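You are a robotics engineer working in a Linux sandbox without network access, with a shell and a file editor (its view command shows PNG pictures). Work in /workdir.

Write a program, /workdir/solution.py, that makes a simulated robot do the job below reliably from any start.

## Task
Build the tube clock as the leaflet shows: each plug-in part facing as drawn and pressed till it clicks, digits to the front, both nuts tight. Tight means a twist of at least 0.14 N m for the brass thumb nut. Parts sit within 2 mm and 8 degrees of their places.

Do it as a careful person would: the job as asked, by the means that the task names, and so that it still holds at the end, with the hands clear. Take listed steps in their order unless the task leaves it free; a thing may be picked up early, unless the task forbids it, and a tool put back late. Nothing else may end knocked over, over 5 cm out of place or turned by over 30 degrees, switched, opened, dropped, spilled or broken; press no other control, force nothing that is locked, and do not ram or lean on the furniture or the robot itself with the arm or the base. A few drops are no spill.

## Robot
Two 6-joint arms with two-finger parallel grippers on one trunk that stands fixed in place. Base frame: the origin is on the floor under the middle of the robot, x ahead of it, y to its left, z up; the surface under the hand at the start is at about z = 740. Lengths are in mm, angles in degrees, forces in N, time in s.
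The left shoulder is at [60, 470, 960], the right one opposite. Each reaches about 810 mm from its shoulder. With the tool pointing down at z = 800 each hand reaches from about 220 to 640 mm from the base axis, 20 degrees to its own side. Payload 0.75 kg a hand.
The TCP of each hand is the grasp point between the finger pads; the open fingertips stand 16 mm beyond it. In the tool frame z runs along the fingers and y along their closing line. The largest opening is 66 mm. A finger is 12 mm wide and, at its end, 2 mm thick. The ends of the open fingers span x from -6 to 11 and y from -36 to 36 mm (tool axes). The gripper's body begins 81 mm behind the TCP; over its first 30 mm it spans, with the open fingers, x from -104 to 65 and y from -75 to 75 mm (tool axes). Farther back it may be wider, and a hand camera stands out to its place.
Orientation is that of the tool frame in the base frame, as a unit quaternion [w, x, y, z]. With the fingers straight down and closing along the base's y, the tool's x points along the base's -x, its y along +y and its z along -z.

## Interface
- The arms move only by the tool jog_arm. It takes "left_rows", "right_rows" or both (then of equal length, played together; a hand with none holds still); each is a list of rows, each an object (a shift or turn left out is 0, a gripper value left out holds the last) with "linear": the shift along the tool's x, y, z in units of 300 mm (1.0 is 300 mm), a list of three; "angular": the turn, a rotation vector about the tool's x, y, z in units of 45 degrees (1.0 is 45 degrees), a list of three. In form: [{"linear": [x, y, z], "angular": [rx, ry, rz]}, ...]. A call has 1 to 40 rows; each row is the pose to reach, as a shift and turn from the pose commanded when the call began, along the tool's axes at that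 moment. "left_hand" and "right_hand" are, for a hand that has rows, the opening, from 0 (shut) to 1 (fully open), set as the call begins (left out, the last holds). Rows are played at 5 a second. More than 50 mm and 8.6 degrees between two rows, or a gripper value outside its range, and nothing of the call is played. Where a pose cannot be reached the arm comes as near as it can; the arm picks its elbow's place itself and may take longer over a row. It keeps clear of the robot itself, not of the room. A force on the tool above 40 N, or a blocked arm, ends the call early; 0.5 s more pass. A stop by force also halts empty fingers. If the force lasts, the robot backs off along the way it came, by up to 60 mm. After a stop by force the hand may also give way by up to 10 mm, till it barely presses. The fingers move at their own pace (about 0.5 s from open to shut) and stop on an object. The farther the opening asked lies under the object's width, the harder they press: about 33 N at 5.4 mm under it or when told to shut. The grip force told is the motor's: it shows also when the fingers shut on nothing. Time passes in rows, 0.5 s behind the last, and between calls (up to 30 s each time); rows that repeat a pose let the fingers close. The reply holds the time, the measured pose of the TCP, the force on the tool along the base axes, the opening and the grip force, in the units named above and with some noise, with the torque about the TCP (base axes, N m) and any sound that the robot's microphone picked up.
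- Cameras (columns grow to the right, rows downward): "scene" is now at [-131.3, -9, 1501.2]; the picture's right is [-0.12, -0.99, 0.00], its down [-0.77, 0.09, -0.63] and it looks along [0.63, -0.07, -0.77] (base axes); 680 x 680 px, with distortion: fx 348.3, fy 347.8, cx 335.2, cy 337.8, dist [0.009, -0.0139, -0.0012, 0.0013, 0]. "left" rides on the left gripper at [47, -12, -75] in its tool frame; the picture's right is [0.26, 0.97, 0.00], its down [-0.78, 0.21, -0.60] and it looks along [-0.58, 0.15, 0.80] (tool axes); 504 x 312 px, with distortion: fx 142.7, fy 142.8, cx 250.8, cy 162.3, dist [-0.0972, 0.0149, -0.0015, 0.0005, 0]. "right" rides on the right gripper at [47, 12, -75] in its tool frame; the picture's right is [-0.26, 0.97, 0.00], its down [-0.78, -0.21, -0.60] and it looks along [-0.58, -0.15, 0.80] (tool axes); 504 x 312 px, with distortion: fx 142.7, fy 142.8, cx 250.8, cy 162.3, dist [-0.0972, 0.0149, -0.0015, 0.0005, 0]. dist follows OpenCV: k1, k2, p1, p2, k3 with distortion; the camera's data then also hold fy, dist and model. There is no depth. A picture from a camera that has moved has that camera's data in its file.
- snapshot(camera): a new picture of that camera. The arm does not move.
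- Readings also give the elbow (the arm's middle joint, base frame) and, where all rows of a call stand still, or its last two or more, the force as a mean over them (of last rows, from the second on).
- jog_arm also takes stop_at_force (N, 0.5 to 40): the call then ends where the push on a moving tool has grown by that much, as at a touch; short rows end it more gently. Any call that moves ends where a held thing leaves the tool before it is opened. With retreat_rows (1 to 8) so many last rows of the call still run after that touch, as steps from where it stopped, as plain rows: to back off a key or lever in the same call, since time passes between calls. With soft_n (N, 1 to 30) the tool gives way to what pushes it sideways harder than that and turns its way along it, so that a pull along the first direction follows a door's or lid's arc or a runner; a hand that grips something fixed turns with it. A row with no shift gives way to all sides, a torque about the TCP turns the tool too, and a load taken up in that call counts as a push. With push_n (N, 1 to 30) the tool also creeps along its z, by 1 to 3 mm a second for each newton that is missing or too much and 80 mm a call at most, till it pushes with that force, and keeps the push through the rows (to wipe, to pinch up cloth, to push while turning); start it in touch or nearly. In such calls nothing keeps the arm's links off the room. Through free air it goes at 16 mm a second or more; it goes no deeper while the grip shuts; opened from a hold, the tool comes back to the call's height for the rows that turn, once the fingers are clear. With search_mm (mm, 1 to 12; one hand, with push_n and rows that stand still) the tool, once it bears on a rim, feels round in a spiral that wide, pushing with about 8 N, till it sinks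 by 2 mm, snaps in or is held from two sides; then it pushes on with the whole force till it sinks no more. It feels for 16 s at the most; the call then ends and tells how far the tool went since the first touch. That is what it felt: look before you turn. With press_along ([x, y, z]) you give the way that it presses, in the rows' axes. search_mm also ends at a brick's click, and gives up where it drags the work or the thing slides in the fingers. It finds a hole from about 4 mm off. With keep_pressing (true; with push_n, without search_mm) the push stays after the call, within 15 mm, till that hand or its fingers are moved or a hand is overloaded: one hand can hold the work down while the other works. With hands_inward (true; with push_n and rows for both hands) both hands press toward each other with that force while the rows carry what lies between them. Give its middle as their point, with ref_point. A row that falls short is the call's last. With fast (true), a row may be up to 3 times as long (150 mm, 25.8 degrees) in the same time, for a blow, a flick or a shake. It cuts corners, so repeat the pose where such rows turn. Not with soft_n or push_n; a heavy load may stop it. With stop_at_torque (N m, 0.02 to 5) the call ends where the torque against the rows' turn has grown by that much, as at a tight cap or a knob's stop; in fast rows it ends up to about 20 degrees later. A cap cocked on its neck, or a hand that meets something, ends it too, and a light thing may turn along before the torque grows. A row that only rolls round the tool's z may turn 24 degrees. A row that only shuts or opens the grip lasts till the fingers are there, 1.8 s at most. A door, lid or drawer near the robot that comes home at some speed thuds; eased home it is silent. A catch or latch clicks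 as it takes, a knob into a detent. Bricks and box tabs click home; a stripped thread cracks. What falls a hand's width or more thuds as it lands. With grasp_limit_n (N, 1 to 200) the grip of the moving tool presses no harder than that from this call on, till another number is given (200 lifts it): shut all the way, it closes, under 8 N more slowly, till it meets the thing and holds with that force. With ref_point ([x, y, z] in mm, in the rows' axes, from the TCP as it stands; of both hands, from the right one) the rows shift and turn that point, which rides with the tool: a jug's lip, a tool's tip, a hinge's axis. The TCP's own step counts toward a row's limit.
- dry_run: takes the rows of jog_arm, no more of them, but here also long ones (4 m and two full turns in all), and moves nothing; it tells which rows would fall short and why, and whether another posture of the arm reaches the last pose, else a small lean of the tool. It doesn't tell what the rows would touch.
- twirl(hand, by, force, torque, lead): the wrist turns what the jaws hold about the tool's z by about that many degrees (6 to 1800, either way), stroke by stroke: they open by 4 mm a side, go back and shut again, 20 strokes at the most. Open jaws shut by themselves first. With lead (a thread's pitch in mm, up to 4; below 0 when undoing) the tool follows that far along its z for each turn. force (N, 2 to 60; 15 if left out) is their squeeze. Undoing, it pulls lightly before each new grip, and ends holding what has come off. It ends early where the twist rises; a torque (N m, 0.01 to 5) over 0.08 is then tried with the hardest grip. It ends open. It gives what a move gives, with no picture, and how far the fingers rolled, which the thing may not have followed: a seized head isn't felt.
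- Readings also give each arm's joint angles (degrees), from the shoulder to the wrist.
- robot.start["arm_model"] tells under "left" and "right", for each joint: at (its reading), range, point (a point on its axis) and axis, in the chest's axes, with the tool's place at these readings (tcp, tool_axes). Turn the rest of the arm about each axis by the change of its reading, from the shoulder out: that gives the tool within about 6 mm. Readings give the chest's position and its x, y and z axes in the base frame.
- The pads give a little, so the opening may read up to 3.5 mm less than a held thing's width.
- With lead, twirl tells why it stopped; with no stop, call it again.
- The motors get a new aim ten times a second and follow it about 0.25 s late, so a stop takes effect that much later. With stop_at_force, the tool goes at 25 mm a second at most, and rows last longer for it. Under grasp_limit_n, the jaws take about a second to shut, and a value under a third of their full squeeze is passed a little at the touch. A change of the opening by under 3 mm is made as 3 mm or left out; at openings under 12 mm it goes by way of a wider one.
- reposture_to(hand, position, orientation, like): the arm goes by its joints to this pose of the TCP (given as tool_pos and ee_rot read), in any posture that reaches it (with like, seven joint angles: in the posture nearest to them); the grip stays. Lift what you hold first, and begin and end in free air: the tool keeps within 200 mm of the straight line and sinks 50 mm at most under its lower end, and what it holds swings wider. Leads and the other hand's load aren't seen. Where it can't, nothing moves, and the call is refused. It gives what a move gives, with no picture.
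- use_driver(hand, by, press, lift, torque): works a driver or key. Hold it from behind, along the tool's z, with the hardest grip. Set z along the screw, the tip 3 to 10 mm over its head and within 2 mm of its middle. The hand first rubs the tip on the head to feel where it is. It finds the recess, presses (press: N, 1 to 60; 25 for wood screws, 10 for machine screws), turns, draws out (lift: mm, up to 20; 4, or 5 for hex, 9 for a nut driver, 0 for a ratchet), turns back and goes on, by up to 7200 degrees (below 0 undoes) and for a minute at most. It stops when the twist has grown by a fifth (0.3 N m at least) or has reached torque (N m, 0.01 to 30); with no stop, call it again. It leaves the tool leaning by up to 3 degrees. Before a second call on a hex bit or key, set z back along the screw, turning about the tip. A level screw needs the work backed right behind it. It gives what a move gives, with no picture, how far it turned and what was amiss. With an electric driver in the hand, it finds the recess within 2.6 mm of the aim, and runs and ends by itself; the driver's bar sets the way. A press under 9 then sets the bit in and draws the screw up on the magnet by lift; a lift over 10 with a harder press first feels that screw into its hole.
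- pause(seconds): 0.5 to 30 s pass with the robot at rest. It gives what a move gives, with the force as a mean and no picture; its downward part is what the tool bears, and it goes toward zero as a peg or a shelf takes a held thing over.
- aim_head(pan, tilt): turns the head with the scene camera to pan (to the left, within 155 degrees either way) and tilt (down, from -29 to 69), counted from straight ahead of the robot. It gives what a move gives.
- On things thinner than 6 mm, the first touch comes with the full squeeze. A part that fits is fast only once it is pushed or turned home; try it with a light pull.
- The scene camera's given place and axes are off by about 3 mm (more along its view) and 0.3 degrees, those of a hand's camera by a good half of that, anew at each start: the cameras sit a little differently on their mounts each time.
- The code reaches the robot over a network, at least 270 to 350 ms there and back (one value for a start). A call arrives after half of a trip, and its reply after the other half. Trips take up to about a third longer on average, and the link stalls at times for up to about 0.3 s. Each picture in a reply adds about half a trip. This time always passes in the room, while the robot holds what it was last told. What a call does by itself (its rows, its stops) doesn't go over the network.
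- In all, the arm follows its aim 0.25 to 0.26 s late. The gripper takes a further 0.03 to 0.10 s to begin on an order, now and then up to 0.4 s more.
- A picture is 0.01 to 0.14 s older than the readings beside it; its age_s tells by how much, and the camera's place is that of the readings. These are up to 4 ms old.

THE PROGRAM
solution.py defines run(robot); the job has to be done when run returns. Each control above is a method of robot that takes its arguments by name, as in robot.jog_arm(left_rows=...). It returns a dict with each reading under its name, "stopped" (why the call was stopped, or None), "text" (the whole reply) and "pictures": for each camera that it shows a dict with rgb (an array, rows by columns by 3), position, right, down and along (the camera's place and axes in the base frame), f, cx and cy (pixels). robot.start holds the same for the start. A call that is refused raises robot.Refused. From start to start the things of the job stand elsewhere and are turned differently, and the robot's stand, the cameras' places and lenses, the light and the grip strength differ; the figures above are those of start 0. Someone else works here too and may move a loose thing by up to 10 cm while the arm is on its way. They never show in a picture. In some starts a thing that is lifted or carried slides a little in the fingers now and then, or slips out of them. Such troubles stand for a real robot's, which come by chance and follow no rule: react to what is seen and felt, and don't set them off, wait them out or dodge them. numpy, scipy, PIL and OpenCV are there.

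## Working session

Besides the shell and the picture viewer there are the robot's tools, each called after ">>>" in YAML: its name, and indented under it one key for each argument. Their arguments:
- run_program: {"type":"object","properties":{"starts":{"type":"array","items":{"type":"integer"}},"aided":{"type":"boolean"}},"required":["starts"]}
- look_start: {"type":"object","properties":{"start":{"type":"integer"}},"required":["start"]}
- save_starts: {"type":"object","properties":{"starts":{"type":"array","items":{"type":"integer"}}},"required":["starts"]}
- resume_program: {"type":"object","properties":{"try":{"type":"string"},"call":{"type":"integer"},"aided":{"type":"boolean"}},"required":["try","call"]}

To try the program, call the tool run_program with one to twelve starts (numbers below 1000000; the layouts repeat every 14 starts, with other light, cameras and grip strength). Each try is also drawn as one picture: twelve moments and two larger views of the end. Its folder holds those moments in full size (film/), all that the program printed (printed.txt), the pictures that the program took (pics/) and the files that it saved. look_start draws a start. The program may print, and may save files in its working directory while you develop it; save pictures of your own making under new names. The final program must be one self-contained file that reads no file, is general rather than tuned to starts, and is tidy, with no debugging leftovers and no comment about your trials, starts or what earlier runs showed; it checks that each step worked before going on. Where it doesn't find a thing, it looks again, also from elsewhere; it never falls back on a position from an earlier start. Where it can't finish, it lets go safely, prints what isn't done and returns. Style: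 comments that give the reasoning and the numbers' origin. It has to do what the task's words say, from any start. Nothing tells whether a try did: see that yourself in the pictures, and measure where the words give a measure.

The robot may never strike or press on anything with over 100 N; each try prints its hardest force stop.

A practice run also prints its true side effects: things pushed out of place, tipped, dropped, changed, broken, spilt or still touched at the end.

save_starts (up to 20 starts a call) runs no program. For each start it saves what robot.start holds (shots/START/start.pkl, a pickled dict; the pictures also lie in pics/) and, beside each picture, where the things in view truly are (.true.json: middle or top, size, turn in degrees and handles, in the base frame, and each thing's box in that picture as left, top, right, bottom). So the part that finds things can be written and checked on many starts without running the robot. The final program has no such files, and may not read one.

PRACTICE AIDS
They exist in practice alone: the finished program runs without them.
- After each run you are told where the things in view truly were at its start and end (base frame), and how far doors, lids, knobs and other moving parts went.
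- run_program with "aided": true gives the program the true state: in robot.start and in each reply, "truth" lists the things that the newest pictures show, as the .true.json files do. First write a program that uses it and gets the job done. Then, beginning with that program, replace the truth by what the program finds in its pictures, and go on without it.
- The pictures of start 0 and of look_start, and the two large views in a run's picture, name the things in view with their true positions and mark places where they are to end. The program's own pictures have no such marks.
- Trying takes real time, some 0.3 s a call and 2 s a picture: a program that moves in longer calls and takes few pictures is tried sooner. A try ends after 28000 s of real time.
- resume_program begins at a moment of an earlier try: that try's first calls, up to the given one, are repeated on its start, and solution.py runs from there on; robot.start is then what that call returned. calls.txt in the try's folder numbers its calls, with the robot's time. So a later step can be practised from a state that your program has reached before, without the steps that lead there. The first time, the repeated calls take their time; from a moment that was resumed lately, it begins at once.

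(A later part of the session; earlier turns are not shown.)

```bash
cd /workdir; cat src/70_bench.py src/75_plan.py
```

```text
# ----------------------------------------------------------------------------
# What is known of the bench.
# ----------------------------------------------------------------------------

# The part of the table that the arms reach, as its middle and its half sizes.
BENCH, BENCH_SPAN = np.array([515.0, -50.0, TABLE]), np.array([275.0, 470.0])
# Small parts lie on the wooden table, which ends some 400 mm to the left; the dark gap there would pass for one.
SMALL_BENCH, SMALL_SPAN = np.array([515.0, -135.0, TABLE]), np.array([275.0, 435.0])
# With the fingers leaning by 45 degrees a hand reaches the table this far from its shoulder.
FARTHEST = 740.0
# The deck that the arms stand on, as a box: the cameras show its front edge at x = 174, 98 mm above the table.
DECK = level(-126, 0, TABLE), (300, 620, 98)


class Thing:
    """A part; frame is the pose of its foot, on the base once it is mounted and else in the room."""

    def __init__(self, kind, frame, racked=False):
        self.kind, self.frame, self.racked = kind, frame, racked
        # Whether a hand's camera has made sure of it or has missed it, and how often a hand has failed to take it.
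        self.seen, self.doubted, self.fumbles = False, False, 0
        # A nut is snug once it is down and done once it is tight; a tube is done once it is seen to face the front.
        self.snug, self.done, self.tries = False, False, 0

    @property
    def perched(self):
        """Whether it lies loose on the base, whose board is higher than anything else that parts rest on."""
        return self.frame[2, 3] > TABLE + BOARD - 1

    @property
    def on_table(self):
        return self.frame[2, 3] < TABLE + 6 and not self.racked

    def cloud(self):
        size = self.kind.size
        return box_points((-size[0], -size[-2], 0), (size[0], size[-2], size[-1]), 15)


class Bench:
    def __init__(self, link):
        self.link, self.lens = link, Lens(link.robot.start["pictures"]["scene"])
        self.lens.blur, self.amiss = 0.6, np.zeros(3)
        self.base = self.rack = self.rest = None
        self.loose, self.mounted = [], []
        # All specks in the last survey, and what stood out beside the parts before any was touched.
        self.clutter, self.fixtures = np.zeros((0, 3)), None
        # Where a part was sought in vain, and where each kind of part was last lost.
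        self.failures, self.lost = [], {}
        # Whether a hand has missed the base or the rack since the head last looked.
        self.stale = False

    def wanted(self, name):
        """The places on the base that still lack this kind of part."""
        return [level(*place) for place in dict(STEPS)[name]
                if not any(thing.kind.name == name and apart(thing.frame, pose(place)) < 5 for thing in self.mounted)]

    def of_kind(self, name):
        return [thing for thing in self.loose if thing.kind.part == name]

    def racked(self):
        return [thing for thing in self.loose if thing.racked]

    def clock(self):
        """The model of the base with what is on it."""
        return BASE + [solid.moved(*thing.frame[:3, 3]) for thing in self.mounted for solid in thing.kind.solids]

    def stock(self):
        """The model of the rack with the tubes that are left in it."""
        return RACK + [solid.moved(*(inv(self.rack) @ tube.frame)[:3, 3]) for tube in self.racked() for solid in TUBE_SKETCH]

    def boxes(self, but=None):
        """All that the hands must keep clear of."""
        boxes = [DECK] + [(thing.frame, thing.kind.size) for thing in self.loose if thing is not but]
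        if self.base is not None and (but is None or but.kind.name != "base"):
            boxes += [(self.base, KINDS["base"].size)] + [(self.base @ level(x, RING_Y, 0), (12, RING_TOP)) for x in RINGS]
            boxes += [(self.base @ level(side * STUD_X, STUD_Y, 0), (2.5, STUD)) for side in (1, -1)]
            boxes += [(self.base @ thing.frame, thing.kind.size) for thing in self.mounted if thing is not but]
        if self.rest is not None and (but is None or but.kind.name != "plate"):
            boxes.append((self.rest, (85, 30, 12)))
        return boxes + ([] if self.rack is None else [(self.rack, KINDS["rack"].size)])

    def picture(self):
        """A picture by the head camera, without the hands."""
        picture = self.link.call("snapshot", camera="scene")["pictures"]["scene"]
        shot = Shot(picture["rgb"], self.lens, shifted(camera_pose(picture), self.amiss))
        hands = np.zeros(shot.hidden.shape, np.uint8)
        for arm in self.link.arms:
            cv2.fillPoly(hands, [cv2.convexHull(shot.pixels(carry(arm.tool, hand_points(WIDEST))).astype(np.int32))], 1)
        return shot.without(grow(hands, 6))

    def mend(self, by):
        """Corrects all that the head camera has told by a shift that the hands have found."""
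        self.amiss, self.clutter = self.amiss + by, self.clutter + by
        for thing in self.loose:
            thing.frame = shifted(thing.frame, by)
        if self.fixtures is not None:
            self.fixtures.camera = shifted(self.fixtures.camera, by)
        self.rack, self.rest = (None if frame is None else shifted(frame, by) for frame in (self.rack, self.rest))

    def find_large(self, shot, kind, solids, sketch=None):
        """The pose at which a large thing fits a picture best, if it fits well."""
        best = 0.3, None
        for score, frame in search_large(shot, kind, sketch or kind.sketch, BENCH, BENCH_SPAN):
            match = fit(shot, solids, frame, (20, 20, *ON_TABLE, 10), (2, 1, 0), judged=0)
            if score * match.score > best[0] and match.shown > 0.5:
                best = score * match.score, upright(match.frame, frame[2, 3])
        return best[1]

    def find_again(self, shot, kind, solids, frame):
        """Looks where a large thing stood before it looks everywhere."""
        if frame is not None:
            match = fit(shot, solids, upright(frame, TABLE), (10, 10, *ON_TABLE, 5), (2, 1, 0), judged=0)
            if match.score > 0.55:
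                return upright(match.frame, TABLE)
        return self.find_large(shot, kind, solids, None if solids is kind.solids else solids)

    def move_base(self, base):
        """What lies loose on the base goes with it."""
        for thing in self.loose:
            if thing.perched:
                thing.frame = base @ inv(self.base) @ thing.frame
        self.base = base

    def move_rack(self, rack):
        """The rack looks the same half a turn round; its tubes go with it the shorter way."""
        if rack[:2, 0] @ self.rack[:2, 0] < 0:
            rack = rack @ level(0, 0, 0, 180)
        for tube in self.racked():
            tube.frame = rack @ inv(self.rack) @ tube.frame
        self.rack = rack

    def find_base(self, shot):
        base = self.find_again(shot, KINDS["base"], self.clock() if self.mounted else BASE, self.base)
        if base is not None:
            self.move_base(base)
        return base is not None

    def find_rack(self, shot):
        if self.rack is None:
            rack = self.rack = self.find_large(shot, KINDS["rack"], FULL_RACK)
            if rack is not None:
                self.loose += [Thing(KINDS["tube"], rack @ level(x, y, RACK_FLOOR), True) for x, y in HOLES]
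        else:
            rack = self.find_again(shot, KINDS["rack"], self.stock(), self.rack)
            if rack is not None:
                self.move_rack(rack)
        return rack is not None

    def find_plate(self, shot):
        plate = self.find_large(shot, KINDS["plate"], RESTING_PLATE)
        if plate is not None:
            self.loose.append(Thing(KINDS["plate"], plate))
            if self.rest is None:
                self.rest = upright(plate, TABLE)

    def find_small(self, shot, middle, span):
        """Hands the specks out to the kinds of part still missing, the best fits first.

        Most parts score over 0.7, but a neighbour or a dark mat can bring that down to what other kits' parts get.
        So the plain finds are taken out of the picture before the doubtful ones are sought.
        """
        for least in (0.7, -np.inf):
            shot, offers = self.bare(shot), []
            places, new_places = ([place for place in specks(shot, middle, span, fixtures)
                                   if min(norm((place - arm.shoulder)[:2]) for arm in self.link.arms) < FARTHEST][:45]
                                  for fixtures in (None, self.fixtures))
            for name in filter(self.missing, LIES):
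                found = [] if name == "tube" else [entry for entry in search_small(shot, KINDS[name], places) if entry[0] > 0.4]
                if name in self.lost:
                    # A fallen part may look like anything from afar; the nearer and plainer specks are the likelier.
                    found += [(0.65 - norm(place - self.lost[name]) / 1500 - 0.01 * rank, pose(place))
                              for rank, place in enumerate(new_places)]
                things = [(score, Thing(KINDS[name], frame)) for score, frame in found]
                offers += [(score - 0.2 * self.misses(thing), thing) for score, thing in things]
            for score, thing in sorted(offers, key=first_of, reverse=True):
                if (score > least and self.missing(thing.kind.name) and self.misses(thing) < 3
                        and room_around(carry(thing.frame, [5 * Z]), self.boxes()) > 4):
                    self.loose.append(thing)

    def misses(self, thing):
        return sum(name == thing.kind.part and apart(frame, thing.frame) < 14 for name, frame in self.failures)

    def put_by(self, thing):
        """Notes that a part was not found at its place.  It may be there all the same, and lie askew."""
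        thing.doubted = True
        self.failures.append((thing.kind.part, thing.frame))
        # A single miss of what only the head has seen is likelier to be a mix-up than a fall.
        if thing.seen or self.misses(thing) > 1:
            self.lost.setdefault(thing.kind.part, thing.frame[:3, 3])
        if thing.perched and self.misses(thing) >= 3:
            self.loose.remove(thing)

    def fumble(self, thing):
        """Notes that a part was not got hold of.  It may have toppled, and at every third time it is doubted."""
        thing.fumbles += 1
        self.lost.setdefault(thing.kind.part, thing.frame[:3, 3])
        if thing.fumbles % 3 == 0:
            self.put_by(thing)

    def missing(self, name):
        return len(self.of_kind(name)) < len(self.wanted(name))

    def bare(self, shot):
        """A picture without the things that have been found."""
        shot = shot.without(shot.cover(self.clock(), self.base, 1))
        if self.rack is not None:
            shot = shot.without(shot.cover(self.stock(), self.rack, 1))
        for thing in self.loose:
            if thing.kind.name == "plate":
                shot = shot.without(shot.cover([Solid((0, 0, 108, 29), -12, 3, "gold")], thing.frame, 1))
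            elif not thing.racked:
                shot = shot.without(shot.cover(thing.kind.solids, thing.frame, 2))
        return shot

    @staticmethod
    def stays(thing, shot):
        """Whether a part is still taken to be where it was.  One that is keeps its name, whatever else has turned up."""
        if thing.racked or thing.perched or (thing.seen and not thing.doubted):
            return True
        return not (thing.doubted or thing.kind.large) and spot(shot, thing.kind.solids, thing.frame, 1)[0] > 0.55

    def survey(self, shot):
        """Takes stock anew in a picture of the whole bench, whose base has been found."""
        self.stale, self.loose = False, [thing for thing in self.loose if self.stays(thing, shot)]
        self.find_rack(shot.without(shot.cover(self.clock(), self.base, 1)))
        if self.missing("plate"):
            self.find_plate(self.bare(shot))
        self.find_small(shot, SMALL_BENCH, SMALL_SPAN)
        self.clutter = specks(self.bare(shot), BENCH, BENCH_SPAN)[:45]
        if self.fixtures is None and not (self.lost or self.mounted) and not any(map(self.missing, LIES)):
            # What the parked hands hide counts as fixtures too.
            strength = np.maximum(standing_out(self.bare(shot), BENCH), np.float32(255) * shot.hidden)
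            self.fixtures = Shot(cv2.dilate(strength, np.ones((3, 3))), shot.lens, shot.camera)


# ----------------------------------------------------------------------------
# Choosing a grip: one that an arm can reach and has room for, both where the
# thing lies and where it is to go.
# ----------------------------------------------------------------------------

# The outline of a finger's pad, from 35 mm up round the tip and back.
PAD = np.vstack([np.linspace(a, b, 40) for a, b in (((-14.6, 0, -18), (-2, 0, 16)), ((-2, 0, 16), (10, 0, 16)),
                                                    ((10, 0, 16), (17, 0, -18)))])
TIP = np.array([4.0, 0.0, 16.0])
# Leaning to the camera's side, the hand clears the table up to 50 degrees; the other way its long side dips early.
LEANS = (0, 5, 10, 15, 20, 25, 30, 35, 40, 45, 50, -5, -10, -15, -20)
ALL_ROUND = np.arange(0, 360, 15)
# How high above a part's foot the fingertips end.  A module sinks 2 mm into its socket before it needs a push, and
# its board ends at 7 mm: held at 3 mm it has 4 mm in the pads.
TIP_HEIGHTS = {"chip": 3.0, "red module": 3.2, "blue module": 3.2, "buzzer": 4.8, "sleeve": 8.0, "nut": 2.5, "tube": 45.0}
DEEP_GRIPS = ("sleeve", "tube", "plate")


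class Grip:
    """The tool's pose in a thing's frame, with its lowest point at low and the pads centred on point below top.

    The pads end up width apart, or down to narrowest if the thing may turn between them.
    """

    def __init__(self, point, axes, low, top, width=0.0, gape=0.0, cost=0.0, narrowest=None):
        pad = PAD @ axes.T
        lift = low - pad[:, 2].min()
        touching = pad[pad[:, 2] + lift < top]
        self.tool = pose((*(point - (touching.min(0) + touching.max(0))[:2] / 2), lift), axes)
        self.pivot = np.array([*point, (max(low, 0) + top) / 2])
        self.width, self.narrowest, self.opening, self.cost = width, narrowest or width, min(width + gape, WIDEST), cost


def plate_grips(plate):
    """The fingers go into two holes and take the web between them; a finger fits a hole up to 34 degrees of lean.

    The bars of the plate's rest lie under its outer holes.  From behind and without a lean, the camera sees little
    of the base past the plate.
    """
    low, rolls = (0.3, [0]) if plate.on_table else (-4, (0, 7, -7, 14, -14, 20, -20))
    return [Grip((x, RING_Y), turn(Y * roll) @ pointing(heading, lean), low, 3, width, 18,
                 0.003 * x * x + 0.15 * abs(lean) + 0.03 * roll ** 2 + 0.5 * max(10 - lean, 0) * (heading == 270))
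            for x, width in ((0, 5), (30.5, 14), (-30.5, 14)) for heading in (90, 270)
            for lean in (0, 8, 15, 20, 25, 30, 34, -8, -15) for roll in rolls]


def rough_grips(thing, gape):
    """Grips that only serve to bring a part nearer.

    A light part turns square to the pads when they meet it askew, or else it is held by its corners.  Held off its
    middle, it can be got from close beside something else.
    """
    size = thing.kind.size
    if len(size) == 2:
        sides = [(heading, 2 * size[0], 0) for heading in ALL_ROUND]
    else:
        sides = [(90 * k + askew, 2 * np.abs(heading_vector(90 * k + askew)) @ (size[1], size[0], 0), askew)
                 for k in range(4) for askew in (0, 8, -8, 15, -15, 25, -25, 35, -35, 45)]
    low = TIP_HEIGHTS["tube"] if thing.kind.name == "tube" else 2.5
    return [Grip(heading_vector(heading)[:2] * aside, pointing(heading, lean), low, min(size[-1], 62), width, gape,
                 lean_cost(lean) + 0.3 * abs(askew) + 3 * abs(aside), 2 * min(size[:-1]) if askew else None)
            for heading, width, askew in sides if width < 50 for lean in LEANS
            for aside in ((0, 3.5, -3.5) if abs(lean) <= 10 else [0])]


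def lean_cost(lean):
    return 0.15 * abs(lean) + 0.1 * max(-lean, 0) + 0.5 * max(lean - 40, 0) + 0.8 * max(lean - 45, 0)


def grips(thing, rough):
    """The ways to hold a thing."""
    kind = thing.kind
    # On the base the rings leave no room for a wide opening.
    gape = 8 if thing.perched else 14
    if kind.name == "base":
        # The base is wider than the hand opens.  The notch between its two middle rings is near its centre.
        return [Grip((0, RING_Y), pointing(heading, lean), BOARD + 3, RING_TOP, 19, 15, 0.5 * abs(lean))
                for heading in (0, 180) for lean in LEANS if abs(lean) <= 20]
    if kind.name == "plate":
        return plate_grips(thing)
    if rough:
        return rough_grips(thing, gape)
    if kind.fallen:
        return [rolling_grip(kind, lean) for lean in (45, 40, 35, 30)]
    return [Grip((0, 0), pointing(heading, lean), TIP_HEIGHTS[kind.name], min(kind.size[-1], 62), 2 * kind.size[-2], gape,
                 lean_cost(lean))
            for heading in (ALL_ROUND if len(kind.size) == 2 else (0, 180))
            for lean in LEANS if lean <= (15 if kind.name in PLUGS else 25)]


def rolling_grip(kind, lean):
    """A grip that leans along y, to roll a fallen part by leaning back.  The tips stay 2 mm inside the part's far side."""
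    grip = Grip((0, 0), pointing(90, lean), 2.5, kind.size[-1], 2 * kind.size[0], 14)
    grip.tool[1, 3] -= max(carry(grip.tool, PAD)[:, 1].max() + 2 - kind.size[-2], 0)
    return grip


def rolled(kind, angle):
    """The pose in which a fallen part stands on the edge of its far side."""
    axes, half = turn(-X * angle), np.array([0, kind.size[-2], kind.size[-1] / 2])
    return pose(Z * (np.abs(axes[2]) @ half), axes) @ pose(-Z * half[2])


def reach_cost(arm, tool, lift=0.0):
    """Counts against a pose near the end of a joint's range, where the arm is stretched and least exact."""
    joints = arm.solve(tool)
    if joints is None or (lift and arm.leeway(shifted(tool, Z * lift)) < 0):
        return np.inf
    leeway = np.minimum(joints - LOWEST, HIGHEST - joints).min()
    return np.inf if leeway < 0 else 0.3 * max(14 - leeway, 0) + 0.01 * abs(joints[5])


def room_cost(tool, opening, boxes, least=1.5):
    """Counts against a pose with little room round the hand."""
    cloud = carry(tool, hand_points(opening))
    body = cloud[-len(BODY_POINTS):]
    room = min(room_around(cloud, boxes), room_around(body, boxes) - 5, body[:, 2].min() - TABLE - 5)
    return np.inf if room < least else 1.5 * max(6 - room, 0) + 0.2 * max(15 - room_ahead(body), 0)


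def plan(arms, thing, goals, boxes, rough, misses):
    """The best (arm, grip, goal) to take a thing to one of the goals, each (cost, pose); None if there is none.

    After a miss the costs are shuffled a little, so that the next try is with another grip and from another side.
    """
    chance = np.random.default_rng(misses)
    offers = [(grip.cost + reach_cost(arm, thing.frame @ grip.tool, 15) + 6 * misses * chance.random(), arm, grip)
              for grip in grips(thing, rough) for arm in arms]
    best = np.inf, None
    for cost, arm, grip in sorted(offers, key=first_of):
        if cost >= best[0]:
            break
        start = thing.frame @ grip.tool
        cost += room_cost(start, grip.opening, boxes)
        if cost >= best[0]:
            continue
        spin = arm.solve(start)[5]
        ends = [(extra + reach_cost(arm, goal @ grip.tool, 25), goal) for extra, goal in goals if cost + extra < best[0]]
        for more, goal in sorted(ends, key=first_of):
            if cost + more >= best[0]:
                break
            more += 0.01 * abs(arm.solve(goal @ grip.tool)[5] - spin) + room_cost(goal @ grip.tool, grip.width + 7, boxes, 0.5)
            if cost + more < best[0]:
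                best = cost + more, (arm, grip, goal)
    return best[1]
```

```bash
cd /workdir; cat src/80_looking.py
```

```text
# ----------------------------------------------------------------------------
# Looking about: with the head, and closely with the hands.
# ----------------------------------------------------------------------------

# Views for calibration as (distance, spin, lean, toward); between them they work every joint.
VIEWS = [(230, 0, 0, 0), (190, 60, 0, 0), (180, 100, 25, 100), (170, 0, 30, 0), (180, -100, 25, -100),
         (170, -40, 25, 70), (170, 40, 25, -70)]
# Six patches that cover the bench; from 300 mm a hand's camera shows one whole, and sharper than the head's does.
PATCHES, PATCH_SPAN = [np.array([x, y, TABLE]) for x in (380, 650) for y in (-425, -135, 155)], np.array([145, 155])


class Looking:
    def __init__(self, robot):
        self.link = Link(robot)
        self.arms = [Arm(self.link, side) for side in ("left", "right")]
        self.bench = Bench(self.link)
        self.anchors, self.head = [], tuple(robot.start["head pan, tilt"])

    def other(self, arm):
        return self.arms[arm is self.arms[0]]

    def nearest(self, frame):
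        return min(self.arms, key=lambda arm: apart(frame, pose(arm.shoulder)))

    def ready(self):
        return [arm for arm in self.arms if len(arm.views) >= 4]

    def go(self, arm, target):
        """Moves a hand and its load through free air."""
        if self.other(arm).held is None:
            self.park(self.other(arm))
        self.fly(arm, target)

    def fly(self, arm, target):
        thing = arm.held
        load = None if thing is None else carry(arm.hold, thing.cloud())
        reply = travel(arm, target, self.bench.boxes(thing), load)
        self.check_hold(arm)
        if reply["stopped"]:
            raise Trouble(f"the {arm.side} arm was stopped: {reply['stopped']}")

    def check_hold(self, arm):
        """No part is under 5 mm wide, and the pads give by 3.5 mm at most."""
        if arm.held is not None and (arm.opening < 1.2 or arm.emptied):
            name, arm.held = arm.held.kind.part, None
            self.bench.lost[name] = arm.tool[:3, 3]
            raise Trouble(f"the {name} is no longer in the hand")

    def park(self, arm):
        """Puts a hand beside the bench, out of the other's way and out of the head camera's view."""
        if not arm.parked:
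            self.fly(arm, pose((300, np.sign(arm.shoulder[1]) * 430, 960), pointing(0)))
            arm.parked = True

    def head_pictures(self):
        """Pictures of the bench with the hands out of the way; for a second and third the head turns aside."""
        for arm in self.arms:
            self.park(arm)
        yield self.bench.picture()
        for aside in (-15, 15):
            self.link.call("aim_head", pan=self.head[0] + aside, tilt=self.head[1] - 5)
            shot = self.bench.picture()
            self.link.call("aim_head", pan=self.head[0], tilt=self.head[1])
            yield shot

    def hand_pictures(self):
        """Pictures of the bench patch by patch, each with its patch; they also show what is hidden from the head."""
        for patch in PATCHES:
            arm = self.nearest(pose(patch))
            tool = view_pose(arm, patch, 300)
            if tool is not None:
                arm.grip(WIDEST)
                self.go(arm, tool)
                yield arm.look(), patch

    def survey(self):
        bench = self.bench
        for shot in self.head_pictures():
            if bench.find_base(shot):
                return bench.survey(shot)
        if not any(bench.find_base(shot) for shot, _ in self.hand_pictures()):
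            raise Trouble("the base is not in sight")
        bench.survey(next(self.head_pictures()))

    def hunt(self, name):
        """Looks for a kind of part that the last survey lacks, first with the head and then with the hands."""
        bench = self.bench

        def shows(shot, middle, span):
            if bench.rack is None:
                bench.find_rack(shot)
            if name == "plate":
                bench.find_plate(bench.bare(shot))
            else:
                bench.find_small(shot, middle, span)
            return bool(bench.of_kind(name))

        if not (any(shows(shot, SMALL_BENCH, SMALL_SPAN) for shot in self.head_pictures())
                or any(shows(shot, patch, PATCH_SPAN) for shot, patch in self.hand_pictures())):
            # The part may be among the specks that were passed over, or else at a place that was given up.
            if bench.fixtures is None:
                bench.failures.clear()
            bench.fixtures = None
            raise Trouble(f"no {name} is in sight")

    def look_at(self, arm, point, room, distance, *slant):
        """A picture of a point from that far, or from as much farther as leaves the hand that room; None beyond reach."""
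        for farther in range(0, 121, 20):
            tool = view_pose(arm, point, distance + farther, *slant)
            cloud = None if tool is None else carry(tool, hand_points(WIDEST))
            if tool is not None and room_around(cloud, self.bench.boxes()) > room and room_ahead(cloud) > 0:
                self.go(arm, tool)
                return arm.look()
        return None

    def learn_arm(self, arm, views):
        """Looks at the base from several sides, to learn how far the arm's readings are off."""
        bench = self.bench
        arm.grip(WIDEST)
        for view in views:
            # Before calibration the hand may be 20 mm from where it is read.
            shot = self.look_at(arm, carry(bench.base, 15 * Z), 35, *view)
            if shot is None:
                continue
            match = fit(shot, BASE, slide(shot, BASE, bench.base, 30, 1.5)[1], (10, 10, 10, 5, 5, 5), (3, 1.5, 0.7, 0), rounds=5)
            if match.score < 0.75:
                continue
            if not arm.views:
                find_blur(shot, BASE, match.frame)
            arm.views.append((arm.joints.copy(), inv(shot.camera) @ match.frame, match.sure, len(self.anchors) - 1))
            arm.mount = find_mount(arm.lens, arm.brightest, arm.told_mount)
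            places = calibrate(self.arms, self.anchors)
            bench.base = level(*places[-1, :2], TABLE, places[-1, 2])

    def learn_arms(self, *lessons):
        """Calibrates on the base where the head camera has just seen it, and then that camera on the arms."""
        bench, seen = self.bench, self.bench.base
        self.anchors.append((*seen[:2, 3], yaw_of(seen)))
        for arm, views in lessons:
            self.learn_arm(arm, views)
        bench.mend(bench.base[:3, 3] - seen[:3, 3])
        if any(arm not in self.ready() for arm, _ in lessons):
            raise Trouble("too few good views of the base")

    def past_hands(self, arm, shot):
        """A hand's picture without its load and without the other hand, where that holds on near by."""
        other = self.other(arm)
        if arm.held is not None:
            shot = shot.without(shot.cover(arm.held.kind.solids, arm.tool @ arm.hold))
        if other.held is not None:
            shot = shot.without(grow(finger_mask(shot.lens, inv(other.tool) @ shot.camera, other.opening), 2))
        return shot

    def see_base(self, arm, shot):
        """Measures the base in a hand's picture."""
        bench, model, shot = self.bench, self.bench.clock(), self.past_hands(arm, shot)
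        glass = [GLASS.moved(*thing.frame[:3, 3]) for thing in bench.mounted if thing.kind.name == "tube"]
        if glass:
            shot = shot.without(shot.cover(glass, bench.base, 1))
        known = upright(bench.base, TABLE)
        match = fit(shot, model, bench.base, (4, 4, 1.5, 0.5, 0.5, 3), (3, 1.2, 0), known)
        if match.score < 0.62:
            found = max((slide(shot, model, known @ level(0, 0, 0, yaw), 40, 1.5) for yaw in (0, 7, -7)), key=first_of)[1]
            match = max(match, fit(shot, model, found, (10, 10, 1.5, 0.5, 0.5, 8), (3, 1.5, 0.7, 0)), key=score_of)
        # Glare on the plate spoils the score, so a fit that stays where the base was needs less.
        if match.score < (0.35 if apart(match.frame, known) < 3 else 0.5) or match.shown < 0.03:
            bench.stale = True
            raise Trouble("the base is not where it was")
        bench.move_base(match.frame)

    def see_rack(self, arm, shot):
        """Measures the rack in a hand's picture; its tubes go with it."""
        bench, model, shot = self.bench, self.bench.stock(), self.past_hands(arm, shot)
        match = fit(shot, model, slide(shot, model, bench.rack, 10, 1.5)[1], (6, 6, 2, 0.4, 0.4, 3), (2, 1, 0))
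        if match.score < 0.5:
            bench.stale = True
            raise Trouble("the rack is not where it was")
        bench.move_rack(upright(match.frame, match.frame[2, 3]))

    def see_loose(self, arm, thing, span):
        """Measures a thing that lies within span of where it was last seen."""
        kind, shot, frame = thing.kind, arm.look(), thing.frame
        if kind.name == "base" or thing.perched:
            self.see_base(arm, shot)
        if kind.name == "base":
            thing.frame = upright(self.bench.base, TABLE)
            return
        spin = 0.01 if kind.round or kind.name == "tube" else 8
        if thing.perched:
            match = fit(shot, kind.visible, frame, (3, 3, 1.5, 4, 4, spin), (2, 1, 0))
            good, frame = match.score > 0.55 and match.shown > 0.3, match.frame
        elif kind.name == "tube":
            match = fit(self.only_tube(shot, thing), TUBE, frame, (4, 4, *ON_TABLE, spin), (2, 1, 0))
            good, frame = match.score > 0.6 and match.shown > 0.3, upright(match.frame, frame[2, 3])
        elif kind.large:
            # The plate lies on its rest or on the table; its size in the picture tells which.
            starts = [slide(shot, sketch, upright(frame, TABLE + rest), span, 1.5)[1]
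                      for sketch, rest in ((kind.sketch, kind.rest), (kind.solids, 0))]
            match = max((fit(shot, kind.solids, start, (4, 4, 2, 0.3, 0.3, spin), (2, 1, 0)) for start in [frame] + starts),
                        key=score_of)
            good, frame = match.score > 0.65 and match.shown > 0.3, upright(match.frame, match.frame[2, 3])
        else:
            turns = [0] if kind.fallen or kind.round else kind.turns if span > 10 else range(0, 360, 90)
            score, frame = recognise(shot, kind, frame, span, turns)
            good = score > kind.merit - 0.1
        if not good:
            self.bench.put_by(thing)
            raise Trouble(f"the {kind.name} is not where it was")
        thing.frame, thing.seen, thing.doubted = frame, True, False

    def examine(self, thing):
        """Finds out from two sides how a part lies that may have fallen."""
        arm, kinds = self.nearest(thing.frame), LIES[thing.kind.part]
        arm.grip(WIDEST)
        shots = [self.look_at(arm, thing.frame[:3, 3], 15, 140, *slant) for slant in ((0, 10, 0), (60, 20, 70), (-60, 20, -70))]
        shots, offers = [shot for shot in shots if shot is not None], []
        for kind in kinds:
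            for first in shots[:2]:
                frame = recognise(first, kind, thing.frame, 15 + kind.size[-2], kind.turns, False)[1]
                scores, frames = zip(*(recognise(shot, kind, frame, 6, [0]) for shot in shots))
                # The views agree within 2.5 mm on what lies on the table, but not on a hole in something higher.
                spread = max(apart(frame, other) for other in frames) if kind.fallen else 0
                offers.append((np.median(scores) - 0.1 * max(spread - 2.5, 0), kind, frame))
        offers = [(score, kind, frame) for score, kind, frame in offers if score > kind.merit]
        if not offers:
            self.bench.put_by(thing)
            raise Trouble(f"no {thing.kind.part} lies there")
        _, thing.kind, thing.frame = max(offers, key=first_of)
        thing.seen, thing.doubted = True, False
        if thing.kind.fallen and thing.kind.round:
            # It can be rolled any way, and an arm rolls best about its own length.
            thing.frame = level(*thing.frame[:3, 3], arm.outward(thing.frame[:3, 3]))

    def only_tube(self, shot, tube):
        """Hides the other tubes from a picture, as far as they do not stand behind this one."""
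        own = shot.cover([Solid((0, 0, 7), 11, 55, "glass")], tube.frame, 0)
        for thing in self.bench.of_kind("tube"):
            if thing is not tube:
                cover = shot.cover([GLASS], thing.frame, 1)
                nearer = apart(thing.frame, shot.camera) < apart(tube.frame, shot.camera)
                shot = shot.without(cover if nearer else cover & ~own)
        return shot

    def face_tube(self, tube):
        """Measures which way a tube faces, from its stripe and its digit, till three views agree."""
        arm, yaws = self.nearest(tube.frame), []
        arm.grip(WIDEST)
        # The first view is from the robot's side; the others are from the tube's front, which tells most.
        for aside in (0, 18, -18, 0, 30, -30):
            shot = self.tube_view(arm, tube.frame, yaw_of(tube.frame) + 90 + aside if yaws else aside, 30)
            if shot is None:
                continue
            if tube.racked:
                self.see_rack(arm, shot)
            else:
                tube.frame = fit(shot, LOOSE_TUBE[:1] + TUBE_SKETCH, tube.frame, (4, 4, *ON_TABLE, 0.01), (3, 1.5, 0)).frame
            shot = self.only_tube(shot, tube)
            rough = max((fit(shot, TUBE, tube.frame @ level(0, 0, 0, yaw), (1, 1, *ON_TABLE, 8), (0.5,), rounds=2, judged=0.5)
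                         for yaw in (range(-45, 46, 15) if len(yaws) > 1 else range(0, 360, 15))), key=score_of)
            match = max((fit(shot, TUBE, rough.frame @ level(0, 0, 0, yaw), (1, 1, *ON_TABLE, 15), (1, 0, 0))
                         for yaw in (0, -8, 8)), key=score_of)
            if match.score < 0.5:
                continue
            tube.frame = upright(match.frame, tube.frame[2, 3])
            yaws.append(yaw_of(match.frame))
            offsets = wrap(np.array(yaws) - yaws[-1])
            near = offsets[np.abs(offsets) < 4]
            if len(near) >= 3 or (len(near) == 2 and len(yaws) >= 4):
                tube.frame = tube.frame @ level(0, 0, 0, near.mean())
                return
        self.bench.put_by(tube)
        raise Trouble("no clear view of a tube")

    def see_facing(self, tube):
        """Measures how far a mounted tube is turned from the front, by the stripe that shows under the plate."""
        bench, angles = self.bench, []
        arm = self.nearest(bench.base @ tube.frame)
        arm.grip(WIDEST)
        for aside in (0, 10, -10, 0, 20, -20):
            shot = self.tube_view(arm, bench.base @ tube.frame, yaw_of(bench.base) + 90 + aside, 35)
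            if shot is None:
                continue
            self.see_base(arm, shot)
            angle = stripe_angle(shot, bench.base @ tube.frame)
            angles += [] if angle is None else [angle]
            # One view is good to 3 degrees, which settles it for a tube that looks right.
            if len(angles) == 3 or (len(angles) == 1 and abs(angles[0]) < 3):
                return float(np.median(angles))
        raise Trouble("no clear view of a tube's stripe")

    def tube_view(self, arm, frame, heading, lean):
        """A picture of a tube along that heading, or nearly, from as near as the other tubes allow; None beyond reach."""
        for turned in (0, -15, 15, -30, 30, -50, 50):
            axes = pointing(heading + turned, lean)
            for distance in range(130, 200, 8):
                sight = np.array([-0.3, -np.sign(arm.mount[1, 3]) * 0.08, 0.95]) * distance
                tool = pose(carry(frame, 25 * Z) - axes @ (sight + arm.mount[:3, 3]), axes)
                if arm.leeway(tool) > 2 and room_around(carry(tool, hand_points(WIDEST)), self.bench.boxes()) > 10:
                    self.go(arm, tool)
                    return arm.look()
        return None

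    def see_gripped(self, arm):
        """Measures a thing that the pads have closed on, while it still stands and its height is known."""
        shot, kind = arm.look(), arm.held.kind
        doubt = (1.5, 1.5, 0.2, 0.3, 0.3, 0.01 if kind.round or kind.name == "tube" else 2)
        match = fit(shot, kind.visible, arm.tool @ arm.hold, doubt, (2, 1, 0))
        if match.score > 0.6:
            arm.hold = inv(arm.tool) @ match.frame
        arm.glimpse, arm.pushed = shot.image, False

    def see_held(self, arm, shot):
        """Measures how the held thing sits in the fingers.

        The pads fix it across them.  By its weight it slides down or swings; after a push it may be anywhere along them.
        """
        kind, pivot = arm.held.kind, pose(arm.grasp.pivot)
        solids = [solid.moved(*-arm.grasp.pivot) for solid in kind.visible]
        shot = Shot(shot.image, shot.lens, arm.mount, shot.hidden)
        # The busy board behind a small part can mislead a fit, so there is none while the part shows as before.
        inside = ~grow(shot.hidden | ~shot.cover(kind.visible, arm.hold, 0), 1 if kind.name == "tube" else 2)
        if not kind.large and same_place(arm.glimpse, shot.image, inside):
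            return 1.0
        doubt = (1.5, 1.5, 2, 2, 5, 1.5) if kind.large else (1.5 if arm.pushed else 0.4, 0.3, 2, 0.5, 3, 0.5)
        match = fit(shot, solids, arm.hold @ pivot, doubt, (2, 1, 0))
        if match.score < 0.55:
            starts = [nudged(arm.hold @ pivot, (0, 0, sunk, 0, swing, 0)) for sunk in (0, 4) for swing in (-16, -8, 0, 8, 16)]
            slid = max((fit(shot, solids, start, (1.5, 0.3, 2, 0.5, 5, 0.5), (2, 1, 0)) for start in starts), key=score_of)
            match = slid if slid.score > match.score + 0.12 else match
        if match.score > 0.55:
            arm.hold, arm.glimpse = match.frame @ inv(pivot), shot.image
        return match.score

    def see_both(self, arm, holder):
        """Measures the held thing and the base or the rack in one picture, so that the arm's errors cancel."""
        self.check_hold(arm)
        shot = arm.look()
        # A hole hides a tube's foot, and the rest of it would pass for a tube that has swung.
        if not (arm.pushed and arm.held.kind.name == "tube"):
            self.see_held(arm, shot)
        (self.see_base if holder == "base" else self.see_rack)(arm, shot)

    def see_mounted(self, arm, thing):
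        """Measures a part on the base.  Gives the fit's score and the part's pose there."""
        shot, kind = arm.look(), thing.kind
        self.see_base(arm, shot)
        shot = Shot(shot.image, shot.lens, inv(self.bench.base) @ shot.camera, shot.hidden)
        match = fit(shot, kind.solids, thing.frame, (2, 2, 2, 1, 1, 0.01 if kind.round else 4), (1.5, 0.7, 0))
        return match.score, match.frame
```

```bash
cd /workdir; cat src/82_handling.py
```

```text
# ----------------------------------------------------------------------------
# Handling: taking, letting down into openings, and letting go.
# ----------------------------------------------------------------------------

# Where a part is aimed in one try after another, in units of its play: twice at the middle, then round it.
PECKS = 1.4 * np.array([(0, 0), (0, 0), (1, 0), (-1, 0), (0, 1), (0, -1), (0, 0), (2, 0), (-2, 0), (1, 1), (-1, -1),
                        (1, -1), (-1, 1), (0, 0)])


class Mouth:
    """An opening or a stud of the base or the rack, as the pose there of a part whose foot just meets it."""

    def __init__(self, bench, holder, seat, height, play):
        self.bench, self.holder, self.play = bench, holder, play
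        self.place, self.aside = pose((*seat[:2, 3], height), seat), (0, 0)

    @property
    def frame(self):
        return getattr(self.bench, self.holder) @ shifted(self.place, (*self.aside, 0))

    def tool(self, arm, above):
        return shifted(self.frame, above * Z) @ inv(arm.hold)

    def feet(self, arm, tool):
        return carry(inv(self.frame) @ tool @ arm.hold, arm.held.kind.feet) - arm.held.kind.feet

    def depth(self, arm):
        """How far the held part is in; the plate counts by the hole that is held up most."""
        return -self.feet(arm, arm.tool)[:, 2].max()


class Handling(Looking):
    def take(self, thing, goals, rough=False):
        """Takes a thing with a grip that serves for one of the goals.  Gives the arm and that goal, or None."""
        for _ in range(4):
            choice = plan(self.ready(), thing, goals, self.bench.boxes(thing), rough, thing.fumbles + self.bench.misses(thing))
            if choice is None:
                return None
            arm, grip, goal = choice
            if self.approach(arm, thing, grip):
                try:
                    self.close_on(arm, thing, grip)
                except Trouble:
                    self.bench.fumble(thing)
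                    raise
                arm.move(raised(arm, arm.tool, 15), pace=5, free=False)
                arm.move(raised(arm, arm.tool, 15), pace=8)
                self.check_hold(arm)
                return arm, goal
        raise Trouble(f"no steady view of the {thing.kind.name}")

    def approach(self, arm, thing, grip):
        """Brings the open fingers over a thing, looking twice.  Tells whether the grip still serves."""
        planned = thing.frame
        # The last look is taken with the fingertips just above the thing.
        close = pose(Z * (6 + thing.kind.size[-1] - carry(grip.tool, TIP)[2]) / grip.tool[2, 2])
        arm.grip(grip.opening)
        self.go(arm, thing.frame @ grip.tool @ pose(-50 * Z))
        for span in (30, 8):
            self.see_loose(arm, thing, span)
            tool = thing.frame @ grip.tool
            if ((np.abs(gap(thing.frame, planned)[[2, 5]]) > (6, 12)).any() or arm.leeway(tool) < 0
                    or room_cost(tool, grip.opening, self.bench.boxes(thing), 0) == np.inf):
                return False
            arm.settle(tool @ close, 1.2, 1 if span > 8 else 2)
        return True

    def feel_table(self, arm, thing, grip):
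        """Lets the open fingertips down on the table beside a part.

        Far from the base the arm's height is some 3 mm off, and the pictures' error lies along their line of sight.
        """
        tool, sight = thing.frame @ grip.tool, thing.frame[:3, 3] - (arm.tool @ arm.mount)[:3, 3]
        below = shifted(tool, Z * (thing.frame[2, 3] - 6 - carry(tool, PAD)[:, 2].min()))
        arm.move(tool, below, pace=4, free=False)
        felt = carry(arm.tool, PAD)[:, 2].min() - thing.frame[2, 3]
        if felt > 6:
            raise Trouble(f"a finger has come down on something beside the {thing.kind.name}")
        thing.frame = shifted(thing.frame, sight * np.clip(felt, -5, 4) / sight[2])

    def descend(self, arm, tool):
        """Lets the open fingers down round a thing.  The joints are so soft that a finger that lands on it does no harm."""
        arm.move(tool, pace=4, free=False)
        if arm.tool[2, 3] > tool[2, 3] + 5:
            raise Trouble("a finger has come down on something")

    def close_on(self, arm, thing, grip):
        name = thing.kind.name
        if thing.on_table and name not in ("base", "tube"):
            self.feel_table(arm, thing, grip)
        tool = thing.frame @ grip.tool
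        self.descend(arm, tool)
        # Closing shakes the joints loose and the hand may sink, which matters where the pads have only 4 mm to hold.
        for attempt in range(4):
            if attempt:
                arm.grip(grip.opening)
            arm.settle(tool, 0.9, 3, height=1.5)
            before = arm.tool
            arm.grip(0)
            if max(abs(frame[2, 3] - tool[2, 3]) for frame in (before, arm.tool)) < (2.5 if name in DEEP_GRIPS else 1.2):
                break
        # The pads give by 3.5 mm at most.
        if not grip.narrowest - 4.5 < arm.opening < grip.width + 2:
            self.let_go(arm, max(grip.opening - arm.opening, 3))
            raise Trouble(f"the {name} is not square between the fingers")
        arm.held, arm.grasp, arm.emptied, arm.hold = thing, grip, False, inv(arm.tool) @ thing.frame
        # The pads have drawn the thing to their middle.
        arm.hold[1, 3] = inv(grip.tool)[1, 3]
        if thing in self.bench.loose:
            self.bench.loose.remove(thing)
        thing.racked = False
        self.see_gripped(arm)

    def let_go(self, arm, gape=8):
        arm.ease()
        arm.grip(min(arm.opening + gape, WIDEST))
        arm.held = None
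        arm.move(arm.tool @ pose(-14 * Z), pace=4, free=False)
        arm.move(arm.tool @ pose(-36 * Z), pace=12)

    def hover(self, arm, mouth):
        """Brings the held part just over a mouth."""
        self.go(arm, mouth.tool(arm, 25))
        for above in (8, 3.5):
            self.see_both(arm, mouth.holder)
            arm.move(mouth.tool(arm, above), pace=6)

    def lift_off(self, arm, mouth):
        if mouth.depth(arm) > -1.2:
            arm.ease()
            arm.move(shifted(arm.tool, Z * (mouth.depth(arm) + 3.5)), pace=3, free=False)

    def pecks(self, arm, mouth):
        """Shifts a mouth's aim from try to try, with a new picture before every other one."""
        for count, aside in enumerate(PECKS):
            if count and count % 2 == 0:
                self.lift_off(arm, mouth)
                self.see_both(arm, mouth.holder)
            mouth.aside = aside * mouth.play
            yield count
        raise Trouble(f"the {arm.held.kind.name} does not go into its place")

    def land(self, arm, mouth, depth):
        """Lets the held part down by that depth below a mouth.  Gives how far it got.

        The joints stick and slip by a millimetre, so the hand tries poses in the air till one of them is right.
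        """
        self.lift_off(arm, mouth)
        for tries in range(14):
            above = -mouth.depth(arm)
            miss = np.linalg.norm(mouth.feet(arm, arm.tool_at(arm.dipped(arm.joints, above)))[:, :2], axis=1).max()
            if miss < mouth.play * (1 + 0.08 * tries) and 1.2 < above < 6:
                break
            goal = arm.joints_for(mouth.tool(arm, 0))
            arm.follow([arm.dipped(goal, -above if 2 < above < 5 else -3.5)], free=above > 1.2)
        self.check_hold(arm)
        arm.dip(depth - mouth.depth(arm))
        arm.pushed = True
        return mouth.depth(arm)

    def lower(self, arm, mouth, depth):
        """Takes the held part on down by steps, as long as it follows.  A step that is blocked pushes with 7 N."""
        while mouth.depth(arm) < depth - 1.5:
            goal = min(mouth.depth(arm) + 7, depth + 1)
            arm.move(mouth.tool(arm, -goal), pace=3, free=False)
            self.check_hold(arm)
            if goal > depth or mouth.depth(arm) < goal - 4:
                break

    def insert(self, arm, mouth, depth):
        """Takes the held part into a hole or over a stud, and on to that depth."""
        self.hover(arm, mouth)
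        for _ in self.pecks(arm, mouth):
            if self.land(arm, mouth, 4) > 1.5:
                self.lower(arm, mouth, min(depth, 6.5))
                # A part that stands on the edge may have slid up in the fingers instead.
                self.see_both(arm, mouth.holder)
                if mouth.depth(arm) > min(0.5 * depth, 3.2):
                    return self.lower(arm, mouth, depth)

    def set_down(self, arm, goal):
        """Lowers the held thing on to a level place, 3 mm farther than it should go, or a tube into the rack."""
        bench, thing = self.bench, arm.held
        racked = thing.kind.name == "tube" and apart(goal, bench.rack) < 60
        if racked:
            mouth = Mouth(bench, "rack", inv(bench.rack) @ goal, RACK_TOP, 0.5)
            self.insert(arm, mouth, RACK_TOP - RACK_FLOOR)
            goal = shifted(mouth.frame, Z * (RACK_FLOOR - RACK_TOP))
        else:
            self.go(arm, shifted(goal @ inv(arm.hold), 18 * Z))
            arm.settle(shifted(goal @ inv(arm.hold), 14 * Z), 1.0, 2)
            self.check_hold(arm)
            arm.move(shifted(goal @ inv(arm.hold), -3 * Z), pace=3, free=False)
        middle = arm.tool @ arm.hold @ pose(Z * thing.kind.size[-1] / 2)
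        thing.frame, thing.racked = upright(middle, TABLE if thing.kind.fallen else goal[2, 3]), racked
        if tilt_of(goal) > 30:
            thing.kind = KINDS[thing.kind.part]
        if thing.kind.name == "base":
            bench.base = thing.frame
        else:
            bench.loose.append(thing)
        self.let_go(arm, 14)

    def spare_places(self, thing, avoid, hand_over=False):
        """Goals for a part: on the open table with room round them, or the rack's free holes.

        They are near the part and within easy reach of an arm; to hand it over, they are as near as can be to both.
        """
        bench = self.bench
        if thing.kind.name == "tube":
            holes = [bench.rack @ level(x, y, RACK_FLOOR) for x, y in HOLES]
            return [(0.02 * apart(hole, pose(self.nearest(hole).shoulder)), hole @ level(0, 0, 0, yaw)) for hole in holes
                    for yaw in ALL_ROUND if all(apart(hole, other.frame) > 15 for other in bench.loose if other is not thing)]
        boxes = bench.boxes(thing) + [(avoid, (130, 55, 20))] + [(pose(place), (12, 10)) for place in bench.clutter]
        places = []
        for place in (np.array([x, y, TABLE]) for x in range(290, 521, 25) for y in range(-375, 276, 25)):
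            reaches = [norm((place - arm.shoulder)[:2]) for arm in self.ready()]
            if room_around(place[None] + 5 * Z, boxes) > 38 and (hand_over or min(reaches) < 540):
                places.append((0.05 * max(reaches) if hand_over else 0.01 * norm(place - thing.frame[:3, 3]), place))
        goals = [(cost, level(*place, yaw)) for cost, place in sorted(places, key=first_of)[:12] for yaw in ALL_ROUND[::2]]
        if thing.kind.fallen:
            # It has to be rolled on from there.
            tool = rolling_grip(thing.kind, 45).tool
            goals = [(cost + min(30, *(reach_cost(arm, goal @ tool) + room_cost(goal @ tool, 40, boxes) for arm in self.ready())), goal)
                     for cost, goal in goals]
        return goals

    def shift(self, thing, avoid, hand_over=False):
        """Takes a part to a free place where it is easy to get at."""
        taken = self.take(thing, self.spare_places(thing, avoid, hand_over), rough=True)
        if taken is None:
            self.bench.fumble(thing)
            raise Trouble(f"the {thing.kind.name} is out of reach")
        self.set_down(*taken)

    def stand_up(self, thing):
        """Gets a part that may have fallen back on its foot, by quarter turns.

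        Low over the table the hand leans through 85 degrees at the most, and the part tips on by itself.
        """
        for _ in range(7):
            self.examine(thing)
            if not thing.kind.fallen:
                return
            angles = [90] if thing.kind.part == "tube" else [85, 80, 75, 70]
            taken = self.take(thing, [(cost + 90 - angle, goal @ rolled(thing.kind, angle))
                                      for cost, goal in self.spare_places(thing, self.bench.base) for angle in angles])
            if taken is None:
                self.shift(thing, self.bench.base)
            else:
                self.set_down(*taken)
        raise Trouble(f"the {thing.kind.part} does not stand up")

    def put_back(self, arm):
        """Sets the held thing down on a free place, or else where it came from."""
        bench, thing = self.bench, arm.held
        if bench.stale and thing.kind.name != "base":
            shot = next(self.head_pictures())
            bench.find_base(shot)
            bench.find_rack(shot)
        goals, boxes = [] if thing.kind.large else self.spare_places(thing, bench.base), bench.boxes(thing)
        goals = [(cost + reach_cost(arm, goal @ inv(arm.hold), 20), goal) for cost, goal in goals + [(20, thing.frame)]]
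        goals = [(cost + room_cost(goal @ inv(arm.hold), arm.opening + 14, boxes, 0), goal)
                 for cost, goal in sorted(goals, key=first_of)[:30] if cost < np.inf]
        self.set_down(arm, min(goals + [(1e3, thing.frame)], key=first_of)[1])

    def clear_hands(self):
        """Gets both hands empty and up from the work."""
        for arm in self.arms:
            if arm.held in self.bench.mounted:
                self.let_go(arm, 14)
            elif not arm.parked:
                arm.ease()
                arm.move(raised(arm, arm.tool, 40), pace=6, free=False)
            self.check_hold(arm)
            if arm.held is not None:
                self.put_back(arm)
```

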